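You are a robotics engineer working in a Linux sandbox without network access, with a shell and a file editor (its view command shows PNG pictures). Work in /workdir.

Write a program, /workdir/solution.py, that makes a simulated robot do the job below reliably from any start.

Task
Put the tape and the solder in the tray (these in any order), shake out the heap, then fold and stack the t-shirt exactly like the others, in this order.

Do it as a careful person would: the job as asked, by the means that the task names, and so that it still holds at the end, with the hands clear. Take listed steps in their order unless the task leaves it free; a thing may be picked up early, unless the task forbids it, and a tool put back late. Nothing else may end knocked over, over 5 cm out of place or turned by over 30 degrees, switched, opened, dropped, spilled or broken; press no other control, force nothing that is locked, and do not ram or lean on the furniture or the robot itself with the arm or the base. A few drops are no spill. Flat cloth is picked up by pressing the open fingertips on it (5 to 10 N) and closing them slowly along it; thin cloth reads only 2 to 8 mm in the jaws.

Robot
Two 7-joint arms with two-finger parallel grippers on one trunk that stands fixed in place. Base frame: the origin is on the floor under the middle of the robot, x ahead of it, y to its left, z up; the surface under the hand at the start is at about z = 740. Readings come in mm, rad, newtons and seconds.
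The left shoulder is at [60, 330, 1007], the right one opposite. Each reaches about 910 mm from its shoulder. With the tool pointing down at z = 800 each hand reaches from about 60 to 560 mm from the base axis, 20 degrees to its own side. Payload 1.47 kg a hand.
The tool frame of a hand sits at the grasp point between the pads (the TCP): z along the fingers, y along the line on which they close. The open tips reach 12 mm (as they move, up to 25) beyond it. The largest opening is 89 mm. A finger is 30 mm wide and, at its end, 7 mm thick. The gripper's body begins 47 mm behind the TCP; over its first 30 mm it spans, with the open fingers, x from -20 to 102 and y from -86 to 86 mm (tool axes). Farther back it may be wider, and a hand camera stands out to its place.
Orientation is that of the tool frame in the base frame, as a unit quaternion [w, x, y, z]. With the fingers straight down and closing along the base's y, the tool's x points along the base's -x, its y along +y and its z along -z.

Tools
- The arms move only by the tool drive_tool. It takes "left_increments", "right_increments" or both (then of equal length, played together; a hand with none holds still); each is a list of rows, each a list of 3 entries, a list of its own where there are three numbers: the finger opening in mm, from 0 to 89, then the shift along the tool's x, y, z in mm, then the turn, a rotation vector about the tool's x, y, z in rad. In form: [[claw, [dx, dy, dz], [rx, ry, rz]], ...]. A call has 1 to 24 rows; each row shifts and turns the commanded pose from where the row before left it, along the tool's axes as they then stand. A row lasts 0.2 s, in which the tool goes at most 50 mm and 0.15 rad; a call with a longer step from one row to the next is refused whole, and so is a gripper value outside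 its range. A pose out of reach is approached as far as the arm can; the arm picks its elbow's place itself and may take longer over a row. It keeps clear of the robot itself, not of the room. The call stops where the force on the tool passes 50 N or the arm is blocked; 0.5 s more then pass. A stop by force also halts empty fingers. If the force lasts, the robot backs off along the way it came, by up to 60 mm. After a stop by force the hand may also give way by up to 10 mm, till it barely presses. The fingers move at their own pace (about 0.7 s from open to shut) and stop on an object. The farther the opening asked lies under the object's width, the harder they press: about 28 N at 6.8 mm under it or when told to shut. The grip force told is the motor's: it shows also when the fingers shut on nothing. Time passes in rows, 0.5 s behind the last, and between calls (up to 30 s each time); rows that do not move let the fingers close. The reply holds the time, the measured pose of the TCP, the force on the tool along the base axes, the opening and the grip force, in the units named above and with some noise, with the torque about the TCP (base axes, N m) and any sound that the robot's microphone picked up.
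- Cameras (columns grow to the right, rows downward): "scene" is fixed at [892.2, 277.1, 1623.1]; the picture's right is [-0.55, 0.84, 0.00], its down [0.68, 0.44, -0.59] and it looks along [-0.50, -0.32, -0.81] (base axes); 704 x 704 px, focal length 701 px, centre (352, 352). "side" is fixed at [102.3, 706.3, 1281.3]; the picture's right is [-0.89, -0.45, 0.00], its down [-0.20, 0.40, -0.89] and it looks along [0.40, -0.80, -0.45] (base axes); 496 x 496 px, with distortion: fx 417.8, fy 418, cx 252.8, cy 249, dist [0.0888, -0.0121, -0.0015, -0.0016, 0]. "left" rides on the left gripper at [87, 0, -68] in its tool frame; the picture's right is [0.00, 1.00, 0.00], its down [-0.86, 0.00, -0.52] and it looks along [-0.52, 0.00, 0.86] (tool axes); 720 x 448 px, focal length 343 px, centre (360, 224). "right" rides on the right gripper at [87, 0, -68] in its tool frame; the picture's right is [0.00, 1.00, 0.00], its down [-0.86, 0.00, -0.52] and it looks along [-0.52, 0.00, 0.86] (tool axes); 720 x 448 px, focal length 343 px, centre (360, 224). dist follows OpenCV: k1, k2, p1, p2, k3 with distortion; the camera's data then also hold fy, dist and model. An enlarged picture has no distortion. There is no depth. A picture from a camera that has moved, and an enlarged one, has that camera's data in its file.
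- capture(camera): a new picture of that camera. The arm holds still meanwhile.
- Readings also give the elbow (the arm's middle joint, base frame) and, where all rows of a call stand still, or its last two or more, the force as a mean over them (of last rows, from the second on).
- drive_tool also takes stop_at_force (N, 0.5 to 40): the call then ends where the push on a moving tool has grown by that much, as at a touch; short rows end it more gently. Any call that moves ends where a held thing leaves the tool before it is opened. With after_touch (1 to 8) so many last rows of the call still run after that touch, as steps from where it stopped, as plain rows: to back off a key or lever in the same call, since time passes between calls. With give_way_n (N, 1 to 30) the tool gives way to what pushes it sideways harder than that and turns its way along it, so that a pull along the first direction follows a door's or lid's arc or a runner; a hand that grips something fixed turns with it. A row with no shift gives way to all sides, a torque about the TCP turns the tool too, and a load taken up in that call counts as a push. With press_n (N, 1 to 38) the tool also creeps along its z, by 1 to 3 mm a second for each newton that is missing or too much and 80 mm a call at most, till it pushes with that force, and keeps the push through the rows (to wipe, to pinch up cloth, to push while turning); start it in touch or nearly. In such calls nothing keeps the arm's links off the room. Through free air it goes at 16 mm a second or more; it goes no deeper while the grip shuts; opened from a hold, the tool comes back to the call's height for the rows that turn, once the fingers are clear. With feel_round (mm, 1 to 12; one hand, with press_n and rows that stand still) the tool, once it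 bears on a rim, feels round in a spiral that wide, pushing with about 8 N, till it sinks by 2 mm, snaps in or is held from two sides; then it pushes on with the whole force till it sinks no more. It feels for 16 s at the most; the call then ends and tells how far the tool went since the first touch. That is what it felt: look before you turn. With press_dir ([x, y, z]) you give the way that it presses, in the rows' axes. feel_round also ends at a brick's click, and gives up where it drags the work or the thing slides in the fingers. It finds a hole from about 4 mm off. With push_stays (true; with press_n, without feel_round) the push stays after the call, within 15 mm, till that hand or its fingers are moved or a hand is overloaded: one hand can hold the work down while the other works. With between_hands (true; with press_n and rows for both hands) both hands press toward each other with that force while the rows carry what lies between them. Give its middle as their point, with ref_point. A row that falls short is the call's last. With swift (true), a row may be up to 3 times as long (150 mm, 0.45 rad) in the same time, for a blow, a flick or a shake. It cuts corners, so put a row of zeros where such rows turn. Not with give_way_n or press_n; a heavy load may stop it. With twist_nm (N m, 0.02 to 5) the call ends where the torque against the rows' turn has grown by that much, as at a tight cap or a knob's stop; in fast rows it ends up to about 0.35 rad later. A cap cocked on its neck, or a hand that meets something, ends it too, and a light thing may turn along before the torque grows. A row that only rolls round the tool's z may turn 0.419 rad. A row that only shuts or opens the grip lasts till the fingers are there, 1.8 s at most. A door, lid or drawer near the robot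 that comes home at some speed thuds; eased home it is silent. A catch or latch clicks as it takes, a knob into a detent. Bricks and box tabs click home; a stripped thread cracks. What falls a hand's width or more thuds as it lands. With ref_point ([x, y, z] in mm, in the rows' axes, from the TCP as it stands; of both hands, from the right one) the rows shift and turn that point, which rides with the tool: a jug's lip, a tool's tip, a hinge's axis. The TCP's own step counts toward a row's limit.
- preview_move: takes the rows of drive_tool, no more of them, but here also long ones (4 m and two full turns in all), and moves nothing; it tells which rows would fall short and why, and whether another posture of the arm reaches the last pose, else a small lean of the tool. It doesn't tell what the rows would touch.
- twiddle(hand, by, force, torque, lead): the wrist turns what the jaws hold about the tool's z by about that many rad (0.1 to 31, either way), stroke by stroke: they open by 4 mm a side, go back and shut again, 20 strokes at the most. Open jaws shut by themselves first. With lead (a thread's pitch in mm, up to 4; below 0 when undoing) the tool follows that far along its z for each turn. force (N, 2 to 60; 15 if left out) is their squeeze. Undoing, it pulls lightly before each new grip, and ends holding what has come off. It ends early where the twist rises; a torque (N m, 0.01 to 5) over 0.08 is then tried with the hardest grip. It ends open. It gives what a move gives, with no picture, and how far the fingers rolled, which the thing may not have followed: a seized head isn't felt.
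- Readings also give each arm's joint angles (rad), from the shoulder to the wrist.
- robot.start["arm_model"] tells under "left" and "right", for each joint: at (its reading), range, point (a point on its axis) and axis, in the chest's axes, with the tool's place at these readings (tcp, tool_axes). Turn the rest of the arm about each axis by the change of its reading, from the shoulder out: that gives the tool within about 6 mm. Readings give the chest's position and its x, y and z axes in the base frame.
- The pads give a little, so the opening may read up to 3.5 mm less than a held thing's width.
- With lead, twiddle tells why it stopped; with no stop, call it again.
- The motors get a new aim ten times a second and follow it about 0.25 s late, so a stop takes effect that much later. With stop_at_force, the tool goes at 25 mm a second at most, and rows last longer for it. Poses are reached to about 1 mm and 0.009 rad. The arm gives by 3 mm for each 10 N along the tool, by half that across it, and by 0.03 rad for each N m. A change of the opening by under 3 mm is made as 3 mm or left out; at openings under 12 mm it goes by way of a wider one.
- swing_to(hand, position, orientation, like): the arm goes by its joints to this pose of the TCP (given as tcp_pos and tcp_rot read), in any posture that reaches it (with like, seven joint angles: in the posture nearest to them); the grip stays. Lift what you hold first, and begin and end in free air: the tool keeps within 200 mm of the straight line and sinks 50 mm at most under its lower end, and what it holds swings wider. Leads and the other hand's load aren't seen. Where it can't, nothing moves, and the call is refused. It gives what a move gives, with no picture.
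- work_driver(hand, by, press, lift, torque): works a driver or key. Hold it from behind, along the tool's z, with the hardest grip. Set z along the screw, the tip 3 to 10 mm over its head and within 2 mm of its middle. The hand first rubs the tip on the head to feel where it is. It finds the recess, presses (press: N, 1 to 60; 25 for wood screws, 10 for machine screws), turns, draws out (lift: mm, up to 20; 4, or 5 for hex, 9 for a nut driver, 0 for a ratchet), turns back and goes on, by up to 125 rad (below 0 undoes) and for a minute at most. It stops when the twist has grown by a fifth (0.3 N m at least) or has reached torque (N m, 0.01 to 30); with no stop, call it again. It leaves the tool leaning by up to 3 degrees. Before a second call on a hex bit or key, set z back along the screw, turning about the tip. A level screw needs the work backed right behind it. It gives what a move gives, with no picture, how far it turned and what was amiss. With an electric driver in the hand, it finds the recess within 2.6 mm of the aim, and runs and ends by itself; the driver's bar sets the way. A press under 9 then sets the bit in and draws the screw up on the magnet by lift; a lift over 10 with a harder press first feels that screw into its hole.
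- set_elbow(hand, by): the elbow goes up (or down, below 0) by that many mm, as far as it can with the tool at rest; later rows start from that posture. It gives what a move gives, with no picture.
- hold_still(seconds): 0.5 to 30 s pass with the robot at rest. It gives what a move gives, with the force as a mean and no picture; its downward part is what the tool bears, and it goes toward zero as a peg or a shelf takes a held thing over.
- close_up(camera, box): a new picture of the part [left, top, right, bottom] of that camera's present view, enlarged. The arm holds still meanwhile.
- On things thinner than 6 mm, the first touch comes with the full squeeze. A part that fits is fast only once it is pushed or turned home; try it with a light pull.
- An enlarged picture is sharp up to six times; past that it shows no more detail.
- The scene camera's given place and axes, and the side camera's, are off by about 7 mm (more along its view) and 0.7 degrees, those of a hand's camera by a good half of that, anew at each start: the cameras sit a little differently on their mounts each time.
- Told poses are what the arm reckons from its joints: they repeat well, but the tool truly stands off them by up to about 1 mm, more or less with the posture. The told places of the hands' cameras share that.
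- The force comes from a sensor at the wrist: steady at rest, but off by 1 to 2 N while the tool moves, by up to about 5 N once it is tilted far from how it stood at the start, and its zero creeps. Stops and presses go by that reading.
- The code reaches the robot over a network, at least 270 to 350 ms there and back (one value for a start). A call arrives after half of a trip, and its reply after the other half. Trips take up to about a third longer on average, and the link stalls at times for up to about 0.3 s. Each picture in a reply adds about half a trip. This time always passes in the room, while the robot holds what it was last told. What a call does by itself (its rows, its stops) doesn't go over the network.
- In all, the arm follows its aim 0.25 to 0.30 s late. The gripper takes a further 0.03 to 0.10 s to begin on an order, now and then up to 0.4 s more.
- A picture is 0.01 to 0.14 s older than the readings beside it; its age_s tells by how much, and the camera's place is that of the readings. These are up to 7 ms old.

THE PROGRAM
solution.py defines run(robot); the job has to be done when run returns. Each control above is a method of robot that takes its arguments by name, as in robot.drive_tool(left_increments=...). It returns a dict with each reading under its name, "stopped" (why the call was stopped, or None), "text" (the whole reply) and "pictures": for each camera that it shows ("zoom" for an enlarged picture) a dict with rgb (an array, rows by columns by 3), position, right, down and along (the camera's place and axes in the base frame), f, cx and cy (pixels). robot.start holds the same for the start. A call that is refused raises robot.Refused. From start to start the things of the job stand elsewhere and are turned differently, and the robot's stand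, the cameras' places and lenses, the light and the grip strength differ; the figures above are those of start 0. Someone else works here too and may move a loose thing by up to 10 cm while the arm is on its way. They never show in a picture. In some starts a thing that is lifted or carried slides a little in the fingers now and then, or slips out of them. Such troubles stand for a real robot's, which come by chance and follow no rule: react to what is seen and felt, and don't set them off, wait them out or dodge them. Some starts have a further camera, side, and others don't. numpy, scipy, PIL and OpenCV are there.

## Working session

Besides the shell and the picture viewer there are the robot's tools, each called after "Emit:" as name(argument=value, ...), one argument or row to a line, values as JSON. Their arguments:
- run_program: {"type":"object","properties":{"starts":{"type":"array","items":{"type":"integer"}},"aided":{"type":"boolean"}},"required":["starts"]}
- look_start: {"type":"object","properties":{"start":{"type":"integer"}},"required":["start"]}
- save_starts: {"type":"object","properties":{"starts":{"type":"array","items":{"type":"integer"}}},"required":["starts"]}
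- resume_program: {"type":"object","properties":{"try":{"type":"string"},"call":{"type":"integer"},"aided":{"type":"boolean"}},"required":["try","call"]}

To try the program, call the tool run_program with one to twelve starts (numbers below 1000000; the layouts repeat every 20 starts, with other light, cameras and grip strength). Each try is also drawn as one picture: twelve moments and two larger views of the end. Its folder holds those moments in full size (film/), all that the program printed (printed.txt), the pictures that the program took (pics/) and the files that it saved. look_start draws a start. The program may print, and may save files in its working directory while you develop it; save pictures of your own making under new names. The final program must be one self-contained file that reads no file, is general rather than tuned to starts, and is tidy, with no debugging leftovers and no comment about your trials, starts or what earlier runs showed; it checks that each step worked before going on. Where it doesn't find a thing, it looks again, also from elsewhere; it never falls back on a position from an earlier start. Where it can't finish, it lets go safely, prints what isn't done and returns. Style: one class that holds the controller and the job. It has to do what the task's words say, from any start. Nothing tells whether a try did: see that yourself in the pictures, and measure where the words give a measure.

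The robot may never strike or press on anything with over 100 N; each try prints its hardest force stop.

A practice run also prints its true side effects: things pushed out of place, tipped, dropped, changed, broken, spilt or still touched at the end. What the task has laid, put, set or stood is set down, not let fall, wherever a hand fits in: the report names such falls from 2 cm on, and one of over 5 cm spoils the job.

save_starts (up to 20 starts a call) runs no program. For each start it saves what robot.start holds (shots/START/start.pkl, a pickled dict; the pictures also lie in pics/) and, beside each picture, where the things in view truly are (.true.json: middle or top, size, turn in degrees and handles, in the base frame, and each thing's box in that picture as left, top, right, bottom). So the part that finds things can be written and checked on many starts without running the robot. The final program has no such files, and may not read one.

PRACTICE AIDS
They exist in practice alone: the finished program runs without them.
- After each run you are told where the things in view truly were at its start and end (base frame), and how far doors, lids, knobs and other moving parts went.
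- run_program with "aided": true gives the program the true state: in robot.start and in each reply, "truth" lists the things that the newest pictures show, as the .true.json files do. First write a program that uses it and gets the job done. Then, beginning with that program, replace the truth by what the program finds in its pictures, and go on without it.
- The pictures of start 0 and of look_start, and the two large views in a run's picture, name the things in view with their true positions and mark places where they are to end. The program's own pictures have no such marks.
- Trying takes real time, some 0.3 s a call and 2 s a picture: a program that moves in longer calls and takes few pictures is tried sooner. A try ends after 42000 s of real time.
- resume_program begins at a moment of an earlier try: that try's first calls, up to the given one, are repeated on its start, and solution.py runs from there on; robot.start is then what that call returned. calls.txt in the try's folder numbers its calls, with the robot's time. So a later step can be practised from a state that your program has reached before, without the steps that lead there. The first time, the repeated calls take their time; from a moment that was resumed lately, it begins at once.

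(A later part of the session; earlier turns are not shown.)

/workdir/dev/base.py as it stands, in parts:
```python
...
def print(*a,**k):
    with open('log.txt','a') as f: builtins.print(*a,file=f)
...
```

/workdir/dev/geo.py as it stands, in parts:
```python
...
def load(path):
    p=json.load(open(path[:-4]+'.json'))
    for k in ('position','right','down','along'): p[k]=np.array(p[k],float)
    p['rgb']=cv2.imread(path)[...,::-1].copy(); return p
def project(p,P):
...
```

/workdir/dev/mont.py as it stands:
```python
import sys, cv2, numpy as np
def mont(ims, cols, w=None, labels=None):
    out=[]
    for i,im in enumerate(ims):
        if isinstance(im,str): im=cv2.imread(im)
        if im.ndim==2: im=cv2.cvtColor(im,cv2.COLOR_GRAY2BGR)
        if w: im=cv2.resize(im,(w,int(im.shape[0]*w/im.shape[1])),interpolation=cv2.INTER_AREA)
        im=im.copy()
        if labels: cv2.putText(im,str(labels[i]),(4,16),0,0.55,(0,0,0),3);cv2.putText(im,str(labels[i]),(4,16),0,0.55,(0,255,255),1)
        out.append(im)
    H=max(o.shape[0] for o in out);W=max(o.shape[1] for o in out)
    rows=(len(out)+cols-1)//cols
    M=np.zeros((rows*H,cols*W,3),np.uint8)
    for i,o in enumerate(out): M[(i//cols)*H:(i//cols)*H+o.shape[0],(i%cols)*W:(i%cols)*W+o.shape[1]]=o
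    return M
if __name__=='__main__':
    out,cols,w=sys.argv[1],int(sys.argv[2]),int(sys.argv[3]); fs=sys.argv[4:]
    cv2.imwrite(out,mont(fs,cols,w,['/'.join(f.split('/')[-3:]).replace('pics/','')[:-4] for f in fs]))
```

Emit:
run_program(
  starts=[0],
  aided=true,
)

```text
start 0: the program ran to its end; ended at 29 s after 13 calls; force stops 0; side effects: none; picture: runs/010_start0/film.png
truly, at the start (base frame, mm): tape middle [350.0, -37.0, 749.0], turned -94.0 degrees; tray top [410.0, 95.0, 744.0], turned -107.0 degrees; solder middle [403.0, -437.0, 752.0], turned 97.0 degrees; red t-shirt middle [641.0, -240.0, 793.0], its own corners (two of the hem, then the upper outer ends) [[736.0, -268.0, 742.0], [687.0, -249.0, 741.0], [739.0, -159.0, 753.0], [719.0, -193.0, 744.0]], the middle of its top edge [617.0, -242.0, 833.0], 12% lying open; tray middle [410.0, 95.0, 753.0], turned -107.0 degrees
truly, at the end (base frame, mm): tape middle [350.0, -37.0, 749.0], turned -94.0 degrees; tray top [410.0, 95.0, 744.0], turned -107.0 degrees; solder middle [389.0, -457.0, 752.0], turned 75.0 degrees; red t-shirt middle [641.0, -240.0, 793.0], its own corners (two of the hem, then the upper outer ends) [[736.0, -268.0, 742.0], [687.0, -249.0, 741.0], [739.0, -159.0, 753.0], [719.0, -193.0, 744.0]], the middle of its top edge [617.0, -242.0, 833.0], 12% lying open; tray middle [410.0, 95.0, 753.0], turned -107.0 degrees; folded red t-shirt middle [534.0, -704.0, 769.0], turned -78.0 degrees; folded red t-shirt middle [547.0, -692.0, 749.0], turned -80.0 degrees
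{'name': 'folded red t-shirt', 'centre': [522.0, -691.0, 769.0], 'size': [286.0, 372.0, 20.0], 'yaw': -83.0, 'tilt': 0, 'foot_top_z': [760.0, 779.0]}
{'name': 'folded red t-shirt', 'centre': [536.0, -678.0, 749.0], 'size': [286.0, 372.0, 20.0], 'yaw': -86.0, 'tilt': 0, 'foot_top_z': [736.0, 762.0]}
touch 790.5 [0.0, 0.4, 1.1]
[0.5, -0.3, 1.5]
{'name': 'folded red t-shirt', 'centre': [520.0, -672.0, 769.0], 'size': [286.0, 372.0, 20.0], 'yaw': -85.0, 'tilt': 0, 'foot_top_z': [760.0, 779.0]}
{'name': 'folded red t-shirt', 'centre': [535.0, -662.0, 749.0], 'size': [286.0, 372.0, 20.0], 'yaw': -87.0, 'tilt': 0, 'foot_top_z': [736.0, 762.0]}
[-0.3, 1.0, -0.2] None
{'name': 'folded red t-shirt', 'centre': [534.0, -704.0, 769.0], 'size': [286.0, 372.0, 20.0], 'yaw': -78.0, 'tilt': 0, 'foot_top_z': [760.0, 779.0]}
{'name': 'folded red t-shirt', 'centre': [547.0, -692.0, 749.0], 'size': [286.0, 372.0, 20.0], 'yaw': -80.0, 'tilt': 0, 'foot_top_z': [736.0, 762.0]}
```

```bash
cd /workdir; ls shots/0/pics; python3 dev/mont.py view/a.png 4 480 $(for i in 0 1 2 3 4 5 6 7 8 9 10 11 12 13 14 15 16 17 18 19; do ls shots/$i/pics/*right.png; done); python3 - <<'E'
import pickle,numpy as np
s=pickle.load(open('/workdir/shots/0/start.pkl','rb'))
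print(s['arm_model']['left']); print(s['arm_model']['right'])
for i in range(20):
    s=pickle.load(open(f'/workdir/shots/{i}/start.pkl','rb'))
    print(i,s['left_tcp_pos'],s['right_tcp_pos'],s['chest position'],np.round(s['chest axes'][0],4),[round(s['pictures'][c]['f']) for c in ('left','right')],list(s['pictures']), s['left_joint angles'])
E
cat runs/007_start3/log.txt | head -40
```

```text
000_left.json
000_left.png
000_left.true.json
000_right.json
000_right.png
000_right.true.json
000_scene.json
000_scene.png
000_scene.true.json
000_side.json
000_side.png
000_side.true.json
{'at': [1.09205, -0.45501, -0.41033, 2.01725, -0.17418, 1.54374, -2.41815], 'range': [[-3.05433, 3.05433], [-2.02458, 2.05949], [-3.05433, 3.05433], [-0.05236, 3.15905], [-3.05433, 3.05433], [-1.65806, 3.10669], [-3.05433, 3.05433]], 'point': [[60.0, 330.0, 0.0], [60.0, 330.0, 0.0], [0.7, 444.3, 263.2], [39.2, 415.5, 284.4], [306.2, 197.7, 352.3], [306.2, 197.7, 352.3], [363.2, 147.1, 255.5]], 'axis': [[0.0, 0.0, -1.0], [0.8876, 0.4606, 0.0], [0.2024, -0.39, -0.8983], [0.6488, 0.7405, -0.1753], [-0.7491, 0.662, 0.0244], [0.6622, 0.7493, -0.0021], [-0.0006, 0.0034, 1.0]], 'slides': [False, False, False, False, False, False, False], 'tcp': [363.3, 146.6, 105.7], 'tool_axes': [[-1.0, 0.0002, -0.0006], [0.0002, 1.0, -0.0034], [0.0006, -0.0034, -1.0]]}
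{'at': [0.98157, -0.33179, -0.30665, 2.01638, -0.09948, 1.44217, -2.43945], 'range': [[-3.05433, 3.05433], [-2.02458, 2.05949], [-3.05433, 3.05433], [-0.05236, 3.15905], [-3.05433, 3.05433], [-1.65806, 3.10669], [-3.05433, 3.05433]], 'point': [[60.0, -330.0, 0.0], [60.0, -330.0, 0.0], [7.0, -409.3, 277.0], [46.4, -378.8, 293.3], [318.0, -158.6, 326.2], [318.0, -158.6, 326.2], [376.0, -109.4, 229.3]], 'axis': [[0.0, 0.0, 1.0], [-0.8314, 0.5557, 0.0], [-0.181, -0.2708, 0.9455], [-0.634, 0.767, 0.0983], [0.7564, 0.6416, -0.1273], [-0.6469, 0.7626, -0.0002], [0.0009, 0.0005, -1.0]], 'slides': [False, False, False, False, False, False, False], 'tcp': [376.1, -109.3, 79.5], 'tool_axes': [[-1.0, -0.0013, -0.0009], [-0.0013, 1.0, 0.0005], [0.0009, 0.0005, -1.0]]}
0 [363.2, 146.8, 1112.5] [376.1, -109.1, 1086.6] [-0.0, 0.0, 1007.0] [1.e+00 4.e-04 0.e+00] [343, 343] ['scene', 'right', 'left', 'side'] [1.093, -0.456, -0.41, 2.018, -0.175, 1.543, -2.417]
1 [427.7, 176.8, 1071.0] [362.1, -149.4, 1089.6] [0.1, 0.1, 1006.9] [1.e+00 4.e-04 0.e+00] [343, 343] ['scene', 'right', 'left', 'side'] [0.682, -0.283, -0.246, 2.025, -0.068, 1.391, -2.683]
2 [454.2, 230.2, 1031.7] [409.7, -214.0, 1065.4] [-0.0, 0.1, 1006.8] [1.e+00 4.e-04 0.e+00] [343, 343] ['scene', 'right', 'left', 'side'] [1.281, -0.41, -0.876, 2.096, -0.321, 1.33, -2.613]
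3 [357.1, 160.3, 1111.4] [372.5, -120.5, 1099.4] [0.0, 0.1, 1007.0] [1. 0. 0.] [343, 343] ['scene', 'right', 'left', 'side'] [1.061, -0.494, -0.394, 2.051, -0.183, 1.553, -2.428]
4 [427.9, 177.2, 1063.7] [441.7, -139.6, 1040.0] [0.2, -0.1, 1007.0] [1.e+00 4.e-04 0.e+00] [343, 343] ['scene', 'right', 'left', 'side'] [1.03, -0.326, -0.538, 2.044, -0.168, 1.382, -2.594]
5 [418.6, 198.3, 1076.1] [365.7, -140.7, 1099.2] [0.0, -0.0, 1006.8] [1.e+00 4.e-04 0.e+00] [343, 343] ['scene', 'right', 'left', 'side'] [0.663, -0.34, -0.257, 2.058, -0.086, 1.414, -2.707]
6 [356.2, 162.9, 1110.7] [421.3, -191.7, 1025.1] [-0.0, -0.0, 1006.9] [1.e+00 4.e-04 0.e+00] [343, 343] ['scene', 'right', 'left', 'side'] [1.065, -0.504, -0.4, 2.058, -0.188, 1.555, -2.426]
7 [418.1, 199.1, 1046.7] [442.6, -134.4, 1026.4] [-0.1, 0.0, 1007.1] [1. 0. 0.] [343, 343] ['scene', 'right', 'left', 'side'] [1.374, -0.531, -0.808, 2.131, -0.38, 1.407, -2.44]
8 [414.4, 206.1, 1087.9] [375.9, -109.9, 1116.2] [0.0, -0.0, 1006.9] [1.e+00 4.e-04 0.e+00] [343, 343] ['scene', 'right', 'left', 'side'] [1.492, -0.609, -0.834, 2.018, -0.438, 1.56, -2.379]
9 [359.9, 154.0, 1085.0] [364.3, -143.5, 1122.0] [0.0, -0.0, 1006.9] [1. 0. 0.] [343, 343] ['scene', 'right', 'left', 'side'] [1.075, -0.492, -0.412, 2.122, -0.192, 1.478, -2.417]
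10 [345.9, 183.6, 1113.6] [355.4, -164.9, 1103.7] [0.0, -0.0, 1007.0] [1. 0. 0.] [343, 343] ['scene', 'right', 'left', 'side'] [1.063, -0.578, -0.405, 2.094, -0.216, 1.587, -2.426]
11 [428.9, 245.2, 1023.4] [368.7, -132.7, 1090.3] [-0.1, -0.3, 1007.0] [1.e+00 4.e-04 0.e+00] [343, 343] ['scene', 'right', 'left', 'side'] [0.581, -0.356, -0.305, 2.217, -0.11, 1.265, -2.815]
12 [364.0, 144.2, 1097.2] [351.1, -173.4, 1126.8] [0.1, 0.1, 1007.0] [1. 0. 0.] [343, 343] ['scene', 'right', 'left', 'side'] [1.068, -0.45, -0.396, 2.061, -0.169, 1.501, -2.423]
13 [412.8, 210.4, 1063.9] [375.4, -111.4, 1123.4] [-0.1, -0.1, 1006.7] [1.e+00 4.e-04 0.e+00] [343, 343] ['scene', 'right', 'left', 'side'] [1.47, -0.634, -0.843, 2.098, -0.459, 1.504, -2.374]
14 [462.9, 259.7, 1033.9] [432.7, -164.5, 1043.3] [0.0, 0.1, 1006.9] [1.e+00 4.e-04 0.e+00] [343, 343] ['scene', 'right', 'left', 'side'] [1.279, -0.435, -0.927, 2.082, -0.354, 1.347, -2.66]
15 [354.4, 166.3, 1108.6] [447.4, -118.9, 1038.2] [-0.1, 0.0, 1007.1] [1. 0. 0.] [343, 343] ['scene', 'right', 'left', 'side'] [1.086, -0.524, -0.415, 2.072, -0.202, 1.555, -2.417]
16 [367.9, 134.1, 1119.1] [418.5, -198.1, 1082.4] [-0.1, 0.0, 1007.0] [1.e+00 4.e-04 0.e+00] [343, 343] ['scene', 'right', 'left', 'side'] [1.044, -0.398, -0.367, 1.965, -0.14, 1.552, -2.433]
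17 [336.2, 201.1, 1132.9] [370.3, -127.5, 1084.2] [-0.0, -0.0, 1007.1] [1.e+00 4.e-04 0.e+00] [343, 343] ['scene', 'right', 'left', 'side'] [1.056, -0.621, -0.396, 2.061, -0.227, 1.662, -2.435]
18 [450.2, 251.1, 1050.6] [433.7, -164.3, 1064.3] [-0.1, 0.0, 1007.0] [1.e+00 4.e-04 0.e+00] [343, 343] ['scene', 'right', 'left', 'side'] [1.218, -0.449, -0.833, 2.073, -0.333, 1.391, -2.641]
19 [352.4, 170.3, 1101.1] [420.0, -193.0, 1035.6] [0.0, -0.0, 1007.0] [1.e+00 4.e-04 0.e+00] [343, 343] ['scene', 'right', 'left', 'side'] [1.068, -0.541, -0.408, 2.108, -0.206, 1.538, -2.423]
swing e0.2 real 2 (+2) clock 3.8  l [450, 330, 1050] w88.8 F[-0.3, 0.3, -0.1] 
swing e0.0 real 5 (+2) clock 7.5  r [399, -200, 950] w88.8 F[0.2, 0.2, 0.2] 
rows 0/10 real 8 (+3) clock 11.8  r [377, -88, 765] w53.6 F[0.0, -0.3, 0.3] 
rows 0/11 real 11 (+3) clock 15.1  r [435, 50, 849] w63.7 F[0.2, -0.2, -0.1] 
rows 0/14 real 15 (+3) clock 20.1  r [360, -452, 770] w39.7 F[0.2, 0.0, 0.2] 
rows 0/19 real 19 (+4) clock 25.1  r [452, 107, 848] w49.6 F[0.2, -0.4, 0.1] 
rows 0/10 real 21 (+2) clock 28.8  r [501, -248, 1101] w88.3 F[0.0, -0.2, 0.3] 
rows 0/9 real 23 (+2) clock 32.4  l [417, 148, 777] w2.9 F[0.4, 0.0, -0.3] 
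rows 0/23 real 31 (+8) clock 37.0  l [766, 358, 777] w2.9 F[-2.0, 0.1, 4.6] ['left hand out of reach, approached as far as the arm can: row 17 (row 17: joint 1 at its end (1 is at the shoulder); short by 29.0 mm and 0.0 rad)']
rows 0/8 real 33 (+2) clock 39.8  l [500, 350, 1047] w88.8 F[-0.2, 0.1, 0.0] 
rows 0/4 real 34 (+1) clock 41.7  r [601, -131, 1099] w88.3 F[0.3, -0.3, 0.4] 
cap right +1
    {'centre': [641, -241, 793], 'corners': [[603, -127, 755], [563, -329, 858], [737, -343, 762], [726, -123, 743]], 'top_z': 900.0, 'own_corners': [[736, -268, 742], [687, -249, 741], [739, -159, 753], [719, -193, 744]], 'lies_open': 0.12, 'neck': [617, -242, 833]}
rows 0/5 real 36 (+1) clock 44.1  r [600, -340, 1101] w88.3 F[-0.2, 0.0, -0.1] 
cap right +1
    {'centre': [641, -241, 793], 'corners': [[603, -127, 755], [563, -329, 858], [737, -343, 762], [726, -123, 743]], 'top_z': 900.0, 'own_corners': [[736, -268, 742], [687, -249, 741], [739, -159, 753], [719, -193, 744]], 'lies_open': 0.12, 'neck': [617, -242, 833]}
rows 0/8 real 39 (+2) clock 48.0  r [712, -142, 979] w88.3 F[0.4, -0.1, 0.2] 
pinch {'right': (array([ 712.03207348, -141.33898616]), np.float64(-119.89395836763074))} {'right': (np.float64(61.13743771735247), 0)}
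rows 0/7 real 51 (+12) clock 50.2  r [712, -142, 765] w60.0 F[-0.3, -0.4, 5.5] 
rows 0/5 real 120 (+69) clock 52.9  r [713, -139, 768] w7.7 F[-0.3, 1.4, 8.3] 
rows 0/26 real 358 (+238) clock 59.4  l [331, 400, 1000] w88.8 F[0.6, 0.0, -0.2] | r [496, -7, 1564] w7.7 F[-1.2, 0.1, 0.2] 
rows 24/26 real 412 (+54) clock 60.8  l [330, 400, 1000] w88.8 F[0.7, 0.5, -0.1] | r [471, 10, 1640] w7.7 F[-0.8, 0.2, 0.5] 
rows 0/7 real 529 (+116) clock 63.7  r [470, 10, 1640] w7.7 F[-1.1, 0.3, 0.6] 
cap left +12
    {'centre': [492, 36, 1249], 'corners': [[431, 75, 1080], [453, -39, 1209], [548, -32, 1115], [543, 119, 963]], 'top_z': 1673.0, 'own_corners': [[469, 44, 897], [521, 61, 1137], [490, 23, 1645], [503, 94, 962]], 'lies_open': 0.06, 'neck': [465, -26, 1286]}
LENGTH 752.2915507752642
rows 0/22 real 778 (+237) clock 69.5  l [519, 120, 1121] w88.8 F[-0.3, 0.4, -0.1] | r [500, -340, 1193] w7.2 F[-0.1, 0.0, 0.2] 
cap left +20
    {'centre': [495, -205, 858], 'corners': [[456, -361, 891], [534, -345, 1195], [541, 18, 744], [468, 51, 749]], 'top_z': 1199.0, 'own_corners': [[477, 49, 760], [543, -152, 774], [513, -344, 1173], [477, 34, 768]], 'lies_open': 0.16, 'neck': [452, -302, 835]}
pinch {'left': (array([480.85955489,  32.18663378]), np.float64(-82.5315768384843))} {'left': (np.float64(-80.2844173574061), 0)}
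rows 0/10 real 965 (+167) clock 72.8  l [482, 31, 763] w60.5 F[0.0, -0.5, 5.1] 
rows 0/5 real 1394 (+429) clock 80.3  l [482, 32, 768] w7.2 F[2.0, 0.2, 8.9] 
rows 0/26 real 1631 (+236) clock 84.1  l [480, 26, 1005] w7.2 F[-0.5, -0.1, -0.9] | r [464, -415, 1138] w88.8 F[-0.2, 0.0, 0.1] ['left hand out of reach, approached as far as the arm can: row 7 (row 7: joint 3, 5, 6 at its end (1 is at the shoulder); short by 28.0 mm and 0.087 rad)']
rows 24/26 real 1695 (+65) clock 85.4  l [494, -8, 1058] w7.2 F[-0.1, -0.1, -1.7] | r [430, -411, 1101] w88.8 F[-0.2, -0.1, 0.0] 
rows 0/7 real 1867 (+171) clock 88.6  l [494, -8, 1060] w7.2 F[-0.1, 0.0, -1.2] 
cap right +12
    {'centre': [506, -152, 846], 'corners': [[452, -397, 744], [538, -423, 754], [610, -18, 742], [485, 18, 920]], 'top_z': 1070.0, 'own_corners': [[485, 12, 1040], [587, -17, 748], [510, -427, 757], [491, -7, 1062]], 'lies_open': 0.19, 'neck': [440, -172, 762]}
LENGTH 4885.17963676701
rows 0/91 real 2056 (+177) clock 93.0  l [500, -58, 1602] w7.2 F[0.6, 0.1, -1.5] | r [450, -380, 1080] w88.8 F[-0.6, 0.1, 0.7] ['left hand out of reach, approached as far as the arm can: row 13 (row 13: the arm is stretched; short by 36.0 mm and 0.105 rad)']
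rows 24/91 real 2105 (+49) clock 94.1  l [500, -57, 1607] w7.2 F[0.8, 0.4, -1.9] | r [450, -380, 1080] w88.8 F[-0.4, -0.1, 0.9] ['left hand out of reach, approached as far as the arm can: row 1 (row 1: the arm is stretched; short by 46.0 mm and 0.14 rad)']
```

View /workdir/view/a.png

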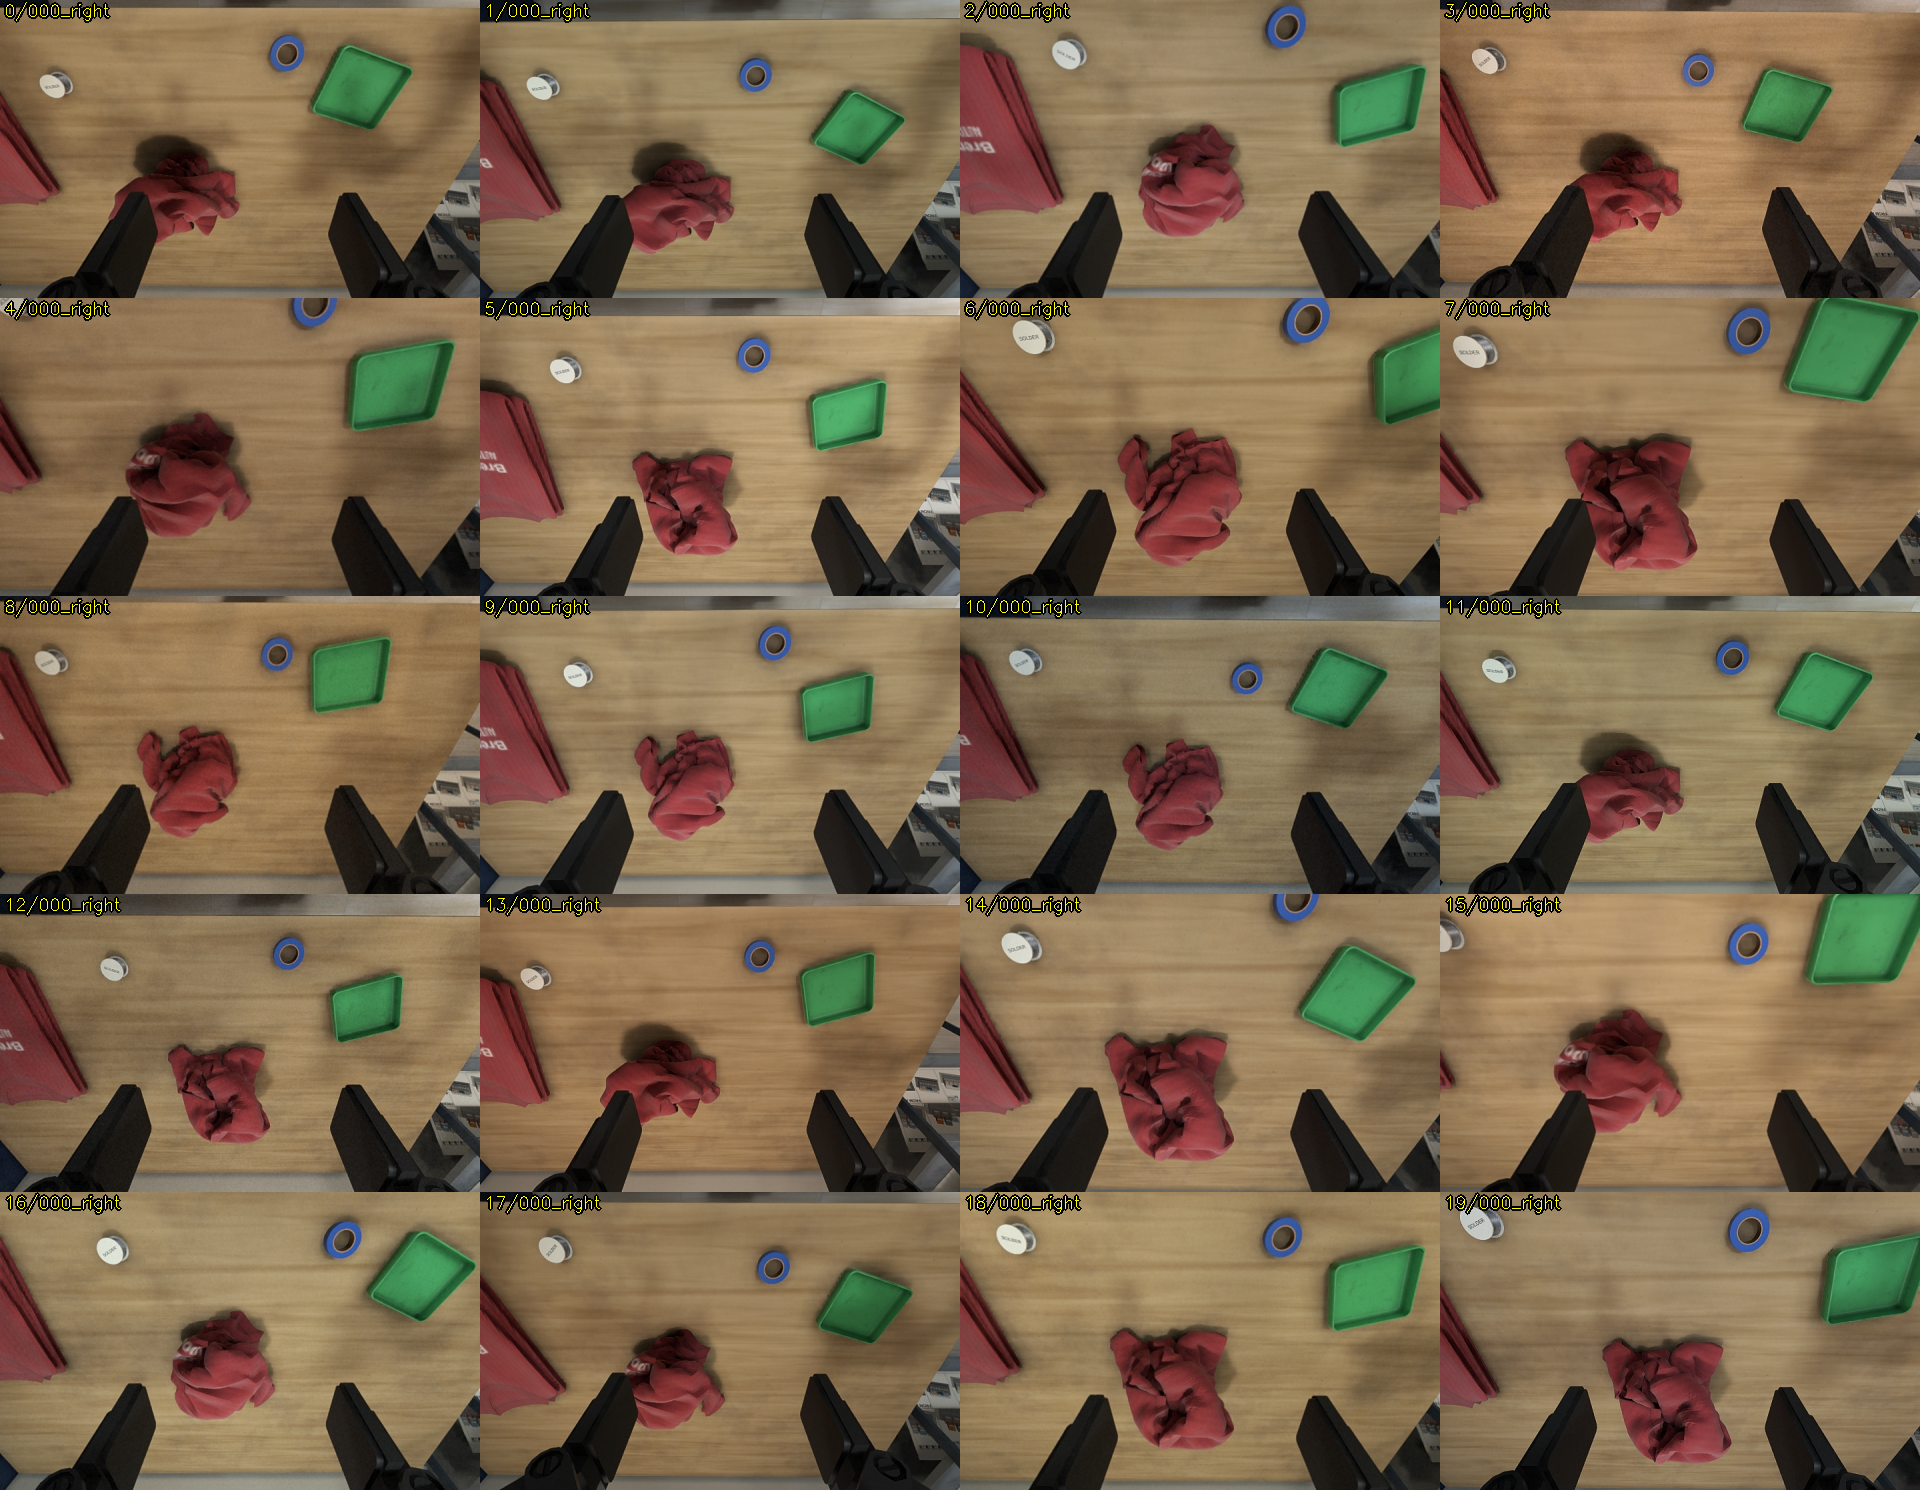

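```bash
cd /workdir; grep -h "left the tool" runs/*/log.txt runs/*/printed.txt | cut -c1-220 | head; cat > dev/col.py <<'E'
import sys,glob
from geo import *
import matplotlib
E
cat > dev/col.py <<'E'
import sys,glob
from geo import *
from mont import mont
def feats(p):
    f=np.log(cv2.GaussianBlur(p['rgb'].astype(np.float32),(0,0),.8)+6)
    c=np.stack([f[...,0]-f[...,1],f[...,2]-f[...,1],f[...,1]],-1)
    wood=(c[...,0]>.02)&(c[...,0]<.48)&(c[...,1]<-.2)&(c[...,2]>4)
    ref=np.median(c[wood],0); return c-ref,ref
ims=[]
for i in range(20):
  for cam in ('right','left'):
    p=load(f'/workdir/shots/{i}/pics/000_{cam}.png'); c,ref=feats(p); T=json.load(open(f'/workdir/shots/{i}/pics/000_{cam}.true.json'))['things']
    o=[np.round(ref,2)]
    for t in T:
        if 'centre' not in t or t['name'] not in('tape','solder','tray'): continue
        P=np.array(t['centre']); P[2]=t['foot_top_z'][1]
        if t['name']=='tape': P[0]+=20
        if t['name']=='solder': P[0]+=11
        u,v=project(p,P).astype(int)
        if 0<=u<720 and 0<=v<448: o.append((t['name'],np.round(c[v,u].astype(float),2).tolist()))
    r=c[c[...,0]>.45]; o.append(np.round(np.percentile(r[:,0],[5,50,95]),2)); o.append(np.round(np.percentile(r[:,1],[5,50,95]),2))
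    print(i,cam[0],*o)
    a,b,l=c[...,0],c[...,1],c[...,2]
    im=p['rgb'][...,::-1]//3
    im[(a>.42)&(b>.1)]=(0,0,255); im[(a<-.3)&(b>.7)]=(255,0,0); im[(a<-.6)&(b<.3)]=(0,255,0); im[(abs(a+.17)<.15)&(b>.2)&(b<.6)&(l>.1)]=(255,255,255)
    im[(abs(a)<.15)&(abs(b)<.17)&(l>-1.2)]=(40,110,110)
    if cam=='right': ims.append(im)
cv2.imwrite('/workdir/view/a.png',mont(ims,4,480,[str(i) for i in range(20)]))
E
python3 dev/col.py
```

```text
rows 0/10 real 11 (+3) clock 14.2 stopped in row 7 (right hand): the held thing left the tool; the commanded  r [406, 73, 786] w46.2 F[-0.7, -0.4, 2.2] 
rows 9 real 13 (+5) clock 13.0 stopped in row 3 (right hand): the held thing left the tool; the commanded pose is now the measured one r [481, -690, 798] w60.0 F[-0.7, 0.7, 3.0] ['stopped in row 3 (right hand): the held 
0 r [ 0.2  -0.35  4.81] ('tape', [-0.65, 0.89, -0.27]) ('solder', [-0.17, 0.27, 0.53]) ('tray', [-0.93, -0.2, 0.05]) [0.47 0.66 0.89] [0.21 0.33 0.36]
0 l [ 0.19 -0.35  4.8 ] ('tape', [-0.09, 0.34, -0.03]) ('tray', [-0.8, -0.14, 0.07]) [0.5  0.69 0.88] [0.2  0.33 0.36]
1 r [ 0.14 -0.32  4.88] ('tape', [-0.23, 0.62, -0.19]) ('solder', [-0.17, 0.25, 0.51]) ('tray', [-0.93, -0.2, 0.01]) [0.48 0.64 0.77] [0.27 0.33 0.37]
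1 l [ 0.17 -0.33  4.89] ('tape', [-0.74, 0.93, -0.37]) ('tray', [-0.78, -0.15, 0.14]) [0.5  0.67 0.84] [0.22 0.33 0.39]
2 r [ 0.14 -0.28  4.9 ] ('tape', [-0.24, 0.63, -0.35]) ('solder', [-0.16, 0.26, 0.47]) ('tray', [-0.89, -0.17, 0.18]) [0.49 0.62 0.76] [0.29 0.33 0.36]
2 l [ 0.17 -0.29  4.76] ('tray', [-0.78, -0.1, 0.26]) [0.48 0.67 0.9 ] [0.13 0.32 0.36]
3 r [ 0.25 -0.34  4.88] ('tape', [-0.52, 0.81, -0.2]) ('solder', [-0.17, 0.26, 0.44]) ('tray', [-0.92, -0.19, 0.1]) [0.48 0.66 0.87] [0.21 0.33 0.37]
3 l [ 0.22 -0.37  4.92] ('tape', [-0.46, 0.82, -0.27]) ('tray', [-0.8, -0.12, 0.18]) [0.5  0.68 0.87] [0.17 0.32 0.35]
4 r [ 0.21 -0.32  4.75] ('tape', [-0.48, 0.83, -0.27]) ('solder', [-0.18, 0.25, 0.46]) ('tray', [-0.91, -0.18, 0.18]) [0.48 0.69 0.88] [0.21 0.31 0.37]
4 l [ 0.13 -0.25  4.71] ('tape', [-0.51, 0.87, -0.37]) ('tray', [-0.85, -0.13, 0.27]) [0.48 0.68 0.84] [0.18 0.32 0.38]
5 r [ 0.17 -0.3   4.98] ('tape', [-0.32, 0.69, -0.26]) ('solder', [-0.16, 0.26, 0.44]) ('tray', [-0.9, -0.16, 0.24]) [0.48 0.63 0.76] [0.28 0.33 0.36]
5 l [ 0.13 -0.3   5.11] ('tape', [-0.37, 0.72, -0.3]) ('tray', [-0.8, -0.11, 0.26]) [0.48 0.66 0.79] [0.2  0.33 0.36]
6 r [ 0.18 -0.34  4.86] ('tape', [-0.68, 0.91, -0.3]) ('solder', [-0.17, 0.26, 0.5]) ('tray', [-0.94, -0.2, 0.17]) [0.48 0.65 0.79] [0.26 0.33 0.36]
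6 l [ 0.19 -0.32  4.89] ('tape', [-0.18, 0.6, -0.15]) ('tray', [-0.84, -0.14, 0.18]) [0.49 0.65 0.75] [0.27 0.34 0.36]
7 r [ 0.2  -0.33  4.89] ('tape', [-0.11, 0.41, -0.11]) ('solder', [-0.16, 0.25, 0.44]) ('tray', [-0.93, -0.18, 0.11]) [0.49 0.68 0.83] [0.23 0.33 0.36]
7 l [ 0.2  -0.33  4.9 ] ('tape', [-0.71, 0.91, -0.38]) ('tray', [-0.82, -0.13, 0.18]) [0.49 0.69 0.8 ] [0.16 0.32 0.36]
8 r [ 0.22 -0.37  4.82] ('tape', [-0.64, 0.9, -0.35]) ('solder', [-0.17, 0.26, 0.42]) ('tray', [-0.9, -0.19, 0.16]) [0.49 0.66 0.81] [0.25 0.33 0.37]
8 l [ 0.22 -0.35  4.92] ('tape', [0.03, 0.01, -0.79]) ('tray', [-0.77, -0.11, 0.23]) [0.49 0.66 0.8 ] [0.22 0.33 0.36]
9 r [ 0.15 -0.3   4.94] ('tape', [-0.6, 0.88, -0.39]) ('solder', [-0.17, 0.25, 0.5]) ('tray', [-0.9, -0.21, 0.03]) [0.49 0.63 0.75] [0.29 0.33 0.36]
9 l [ 0.21 -0.33  4.89] ('tape', [0.06, 0.07, -0.58]) ('tray', [-0.74, -0.11, 0.13]) [0.49 0.65 0.75] [0.27 0.34 0.37]
10 r [ 0.13 -0.28  4.78] ('tape', [-0.48, 0.83, -0.26]) ('solder', [-0.16, 0.25, 0.48]) ('tray', [-0.95, -0.15, 0.23]) [0.5  0.65 0.79] [0.27 0.33 0.4 ]
10 l [ 0.18 -0.29  4.93] ('tape', [-0.61, 0.88, -0.32]) ('tray', [-0.82, -0.11, 0.23]) [0.49 0.64 0.73] [0.27 0.34 0.38]
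11 r [ 0.12 -0.31  4.9 ] ('tape', [-0.66, 0.91, -0.38]) ('solder', [-0.17, 0.25, 0.49]) ('tray', [-0.93, -0.19, 0.16]) [0.47 0.65 0.8 ] [0.25 0.33 0.36]
11 l [ 0.16 -0.35  4.89] ('tape', [-0.42, 0.81, -0.36]) ('tray', [-0.84, -0.14, 0.24]) [0.49 0.66 0.81] [0.2  0.32 0.35]
12 r [ 0.17 -0.32  4.84] ('tape', [-0.59, 0.87, -0.33]) ('solder', [-0.17, 0.26, 0.46]) ('tray', [-0.89, -0.2, 0.07]) [0.48 0.64 0.78] [0.27 0.34 0.38]
12 l [ 0.22 -0.33  4.9 ] ('tape', [-0.66, 0.92, -0.4]) ('tray', [-0.78, -0.13, 0.11]) [0.49 0.66 0.77] [0.24 0.34 0.38]
13 r [ 0.24 -0.35  4.82] ('tape', [-0.23, 0.6, -0.26]) ('solder', [-0.16, 0.25, 0.45]) ('tray', [-0.92, -0.18, 0.14]) [0.48 0.64 0.84] [0.24 0.33 0.35]
13 l [ 0.19 -0.31  4.91] ('tape', [0.02, 0.23, -0.36]) ('tray', [-0.79, -0.11, 0.2]) [0.51 0.68 0.86] [0.18 0.32 0.38]
14 r [ 0.17 -0.3   4.91] ('tape', [-0.64, 0.88, -0.36]) ('solder', [-0.17, 0.25, 0.5]) ('tray', [-0.94, -0.19, 0.18]) [0.48 0.65 0.81] [0.25 0.33 0.36]
14 l [ 0.16 -0.32  4.77] ('tray', [-0.72, -0.08, 0.29]) [0.5  0.67 0.91] [0.09 0.28 0.36]
15 r [ 0.2  -0.32  4.93] ('tape', [-0.54, 0.86, -0.31]) ('tray', [-0.88, -0.18, 0.21]) [0.49 0.68 0.85] [0.21 0.33 0.35]
15 l [ 0.08 -0.25  5.03] ('tape', [-0.46, 0.77, -0.17]) ('tray', [-0.83, -0.14, 0.13]) [0.48 0.66 0.82] [0.18 0.33 0.36]
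16 r [ 0.14 -0.31  4.94] ('tape', [-0.73, 0.91, -0.34]) ('solder', [-0.17, 0.25, 0.52]) ('tray', [-0.92, -0.18, 0.18]) [0.48 0.64 0.79] [0.25 0.33 0.37]
16 l [ 0.17 -0.32  4.88] ('tape', [-0.11, 0.43, -0.06]) ('tray', [-0.87, -0.16, 0.19]) [0.48 0.64 0.8 ] [0.22 0.33 0.37]
17 r [ 0.19 -0.33  4.78] ('tape', [-0.55, 0.86, -0.32]) ('solder', [-0.14, 0.23, 0.45]) ('tray', [-0.91, -0.22, -0.16]) [0.47 0.64 0.83] [0.24 0.32 0.37]
17 l [ 0.15 -0.31  4.87] ('tape', [-0.42, 0.78, -0.25]) ('tray', [-0.83, -0.17, -0.13]) [0.48 0.64 0.83] [0.2  0.33 0.38]
18 r [ 0.16 -0.33  4.92] ('tape', [0.04, -0.0, -0.74]) ('solder', [-0.16, 0.25, 0.53]) ('tray', [-0.92, -0.19, 0.18]) [0.48 0.66 0.82] [0.24 0.33 0.36]
18 l [ 0.16 -0.34  4.99] ('tape', [-0.67, 0.9, -0.4]) ('tray', [-0.81, -0.12, 0.25]) [0.5  0.68 0.88] [0.12 0.31 0.35]
19 r [ 0.15 -0.27  4.86] ('tape', [-0.63, 0.87, -0.27]) ('solder', [-0.17, 0.25, 0.47]) ('tray', [-0.94, -0.19, 0.06]) [0.48 0.66 0.83] [0.27 0.34 0.38]
19 l [ 0.17 -0.28  4.89] ('tape', [-0.62, 0.89, -0.33]) ('tray', [-0.82, -0.14, 0.11]) [0.48 0.65 0.76] [0.25 0.34 0.37]
```

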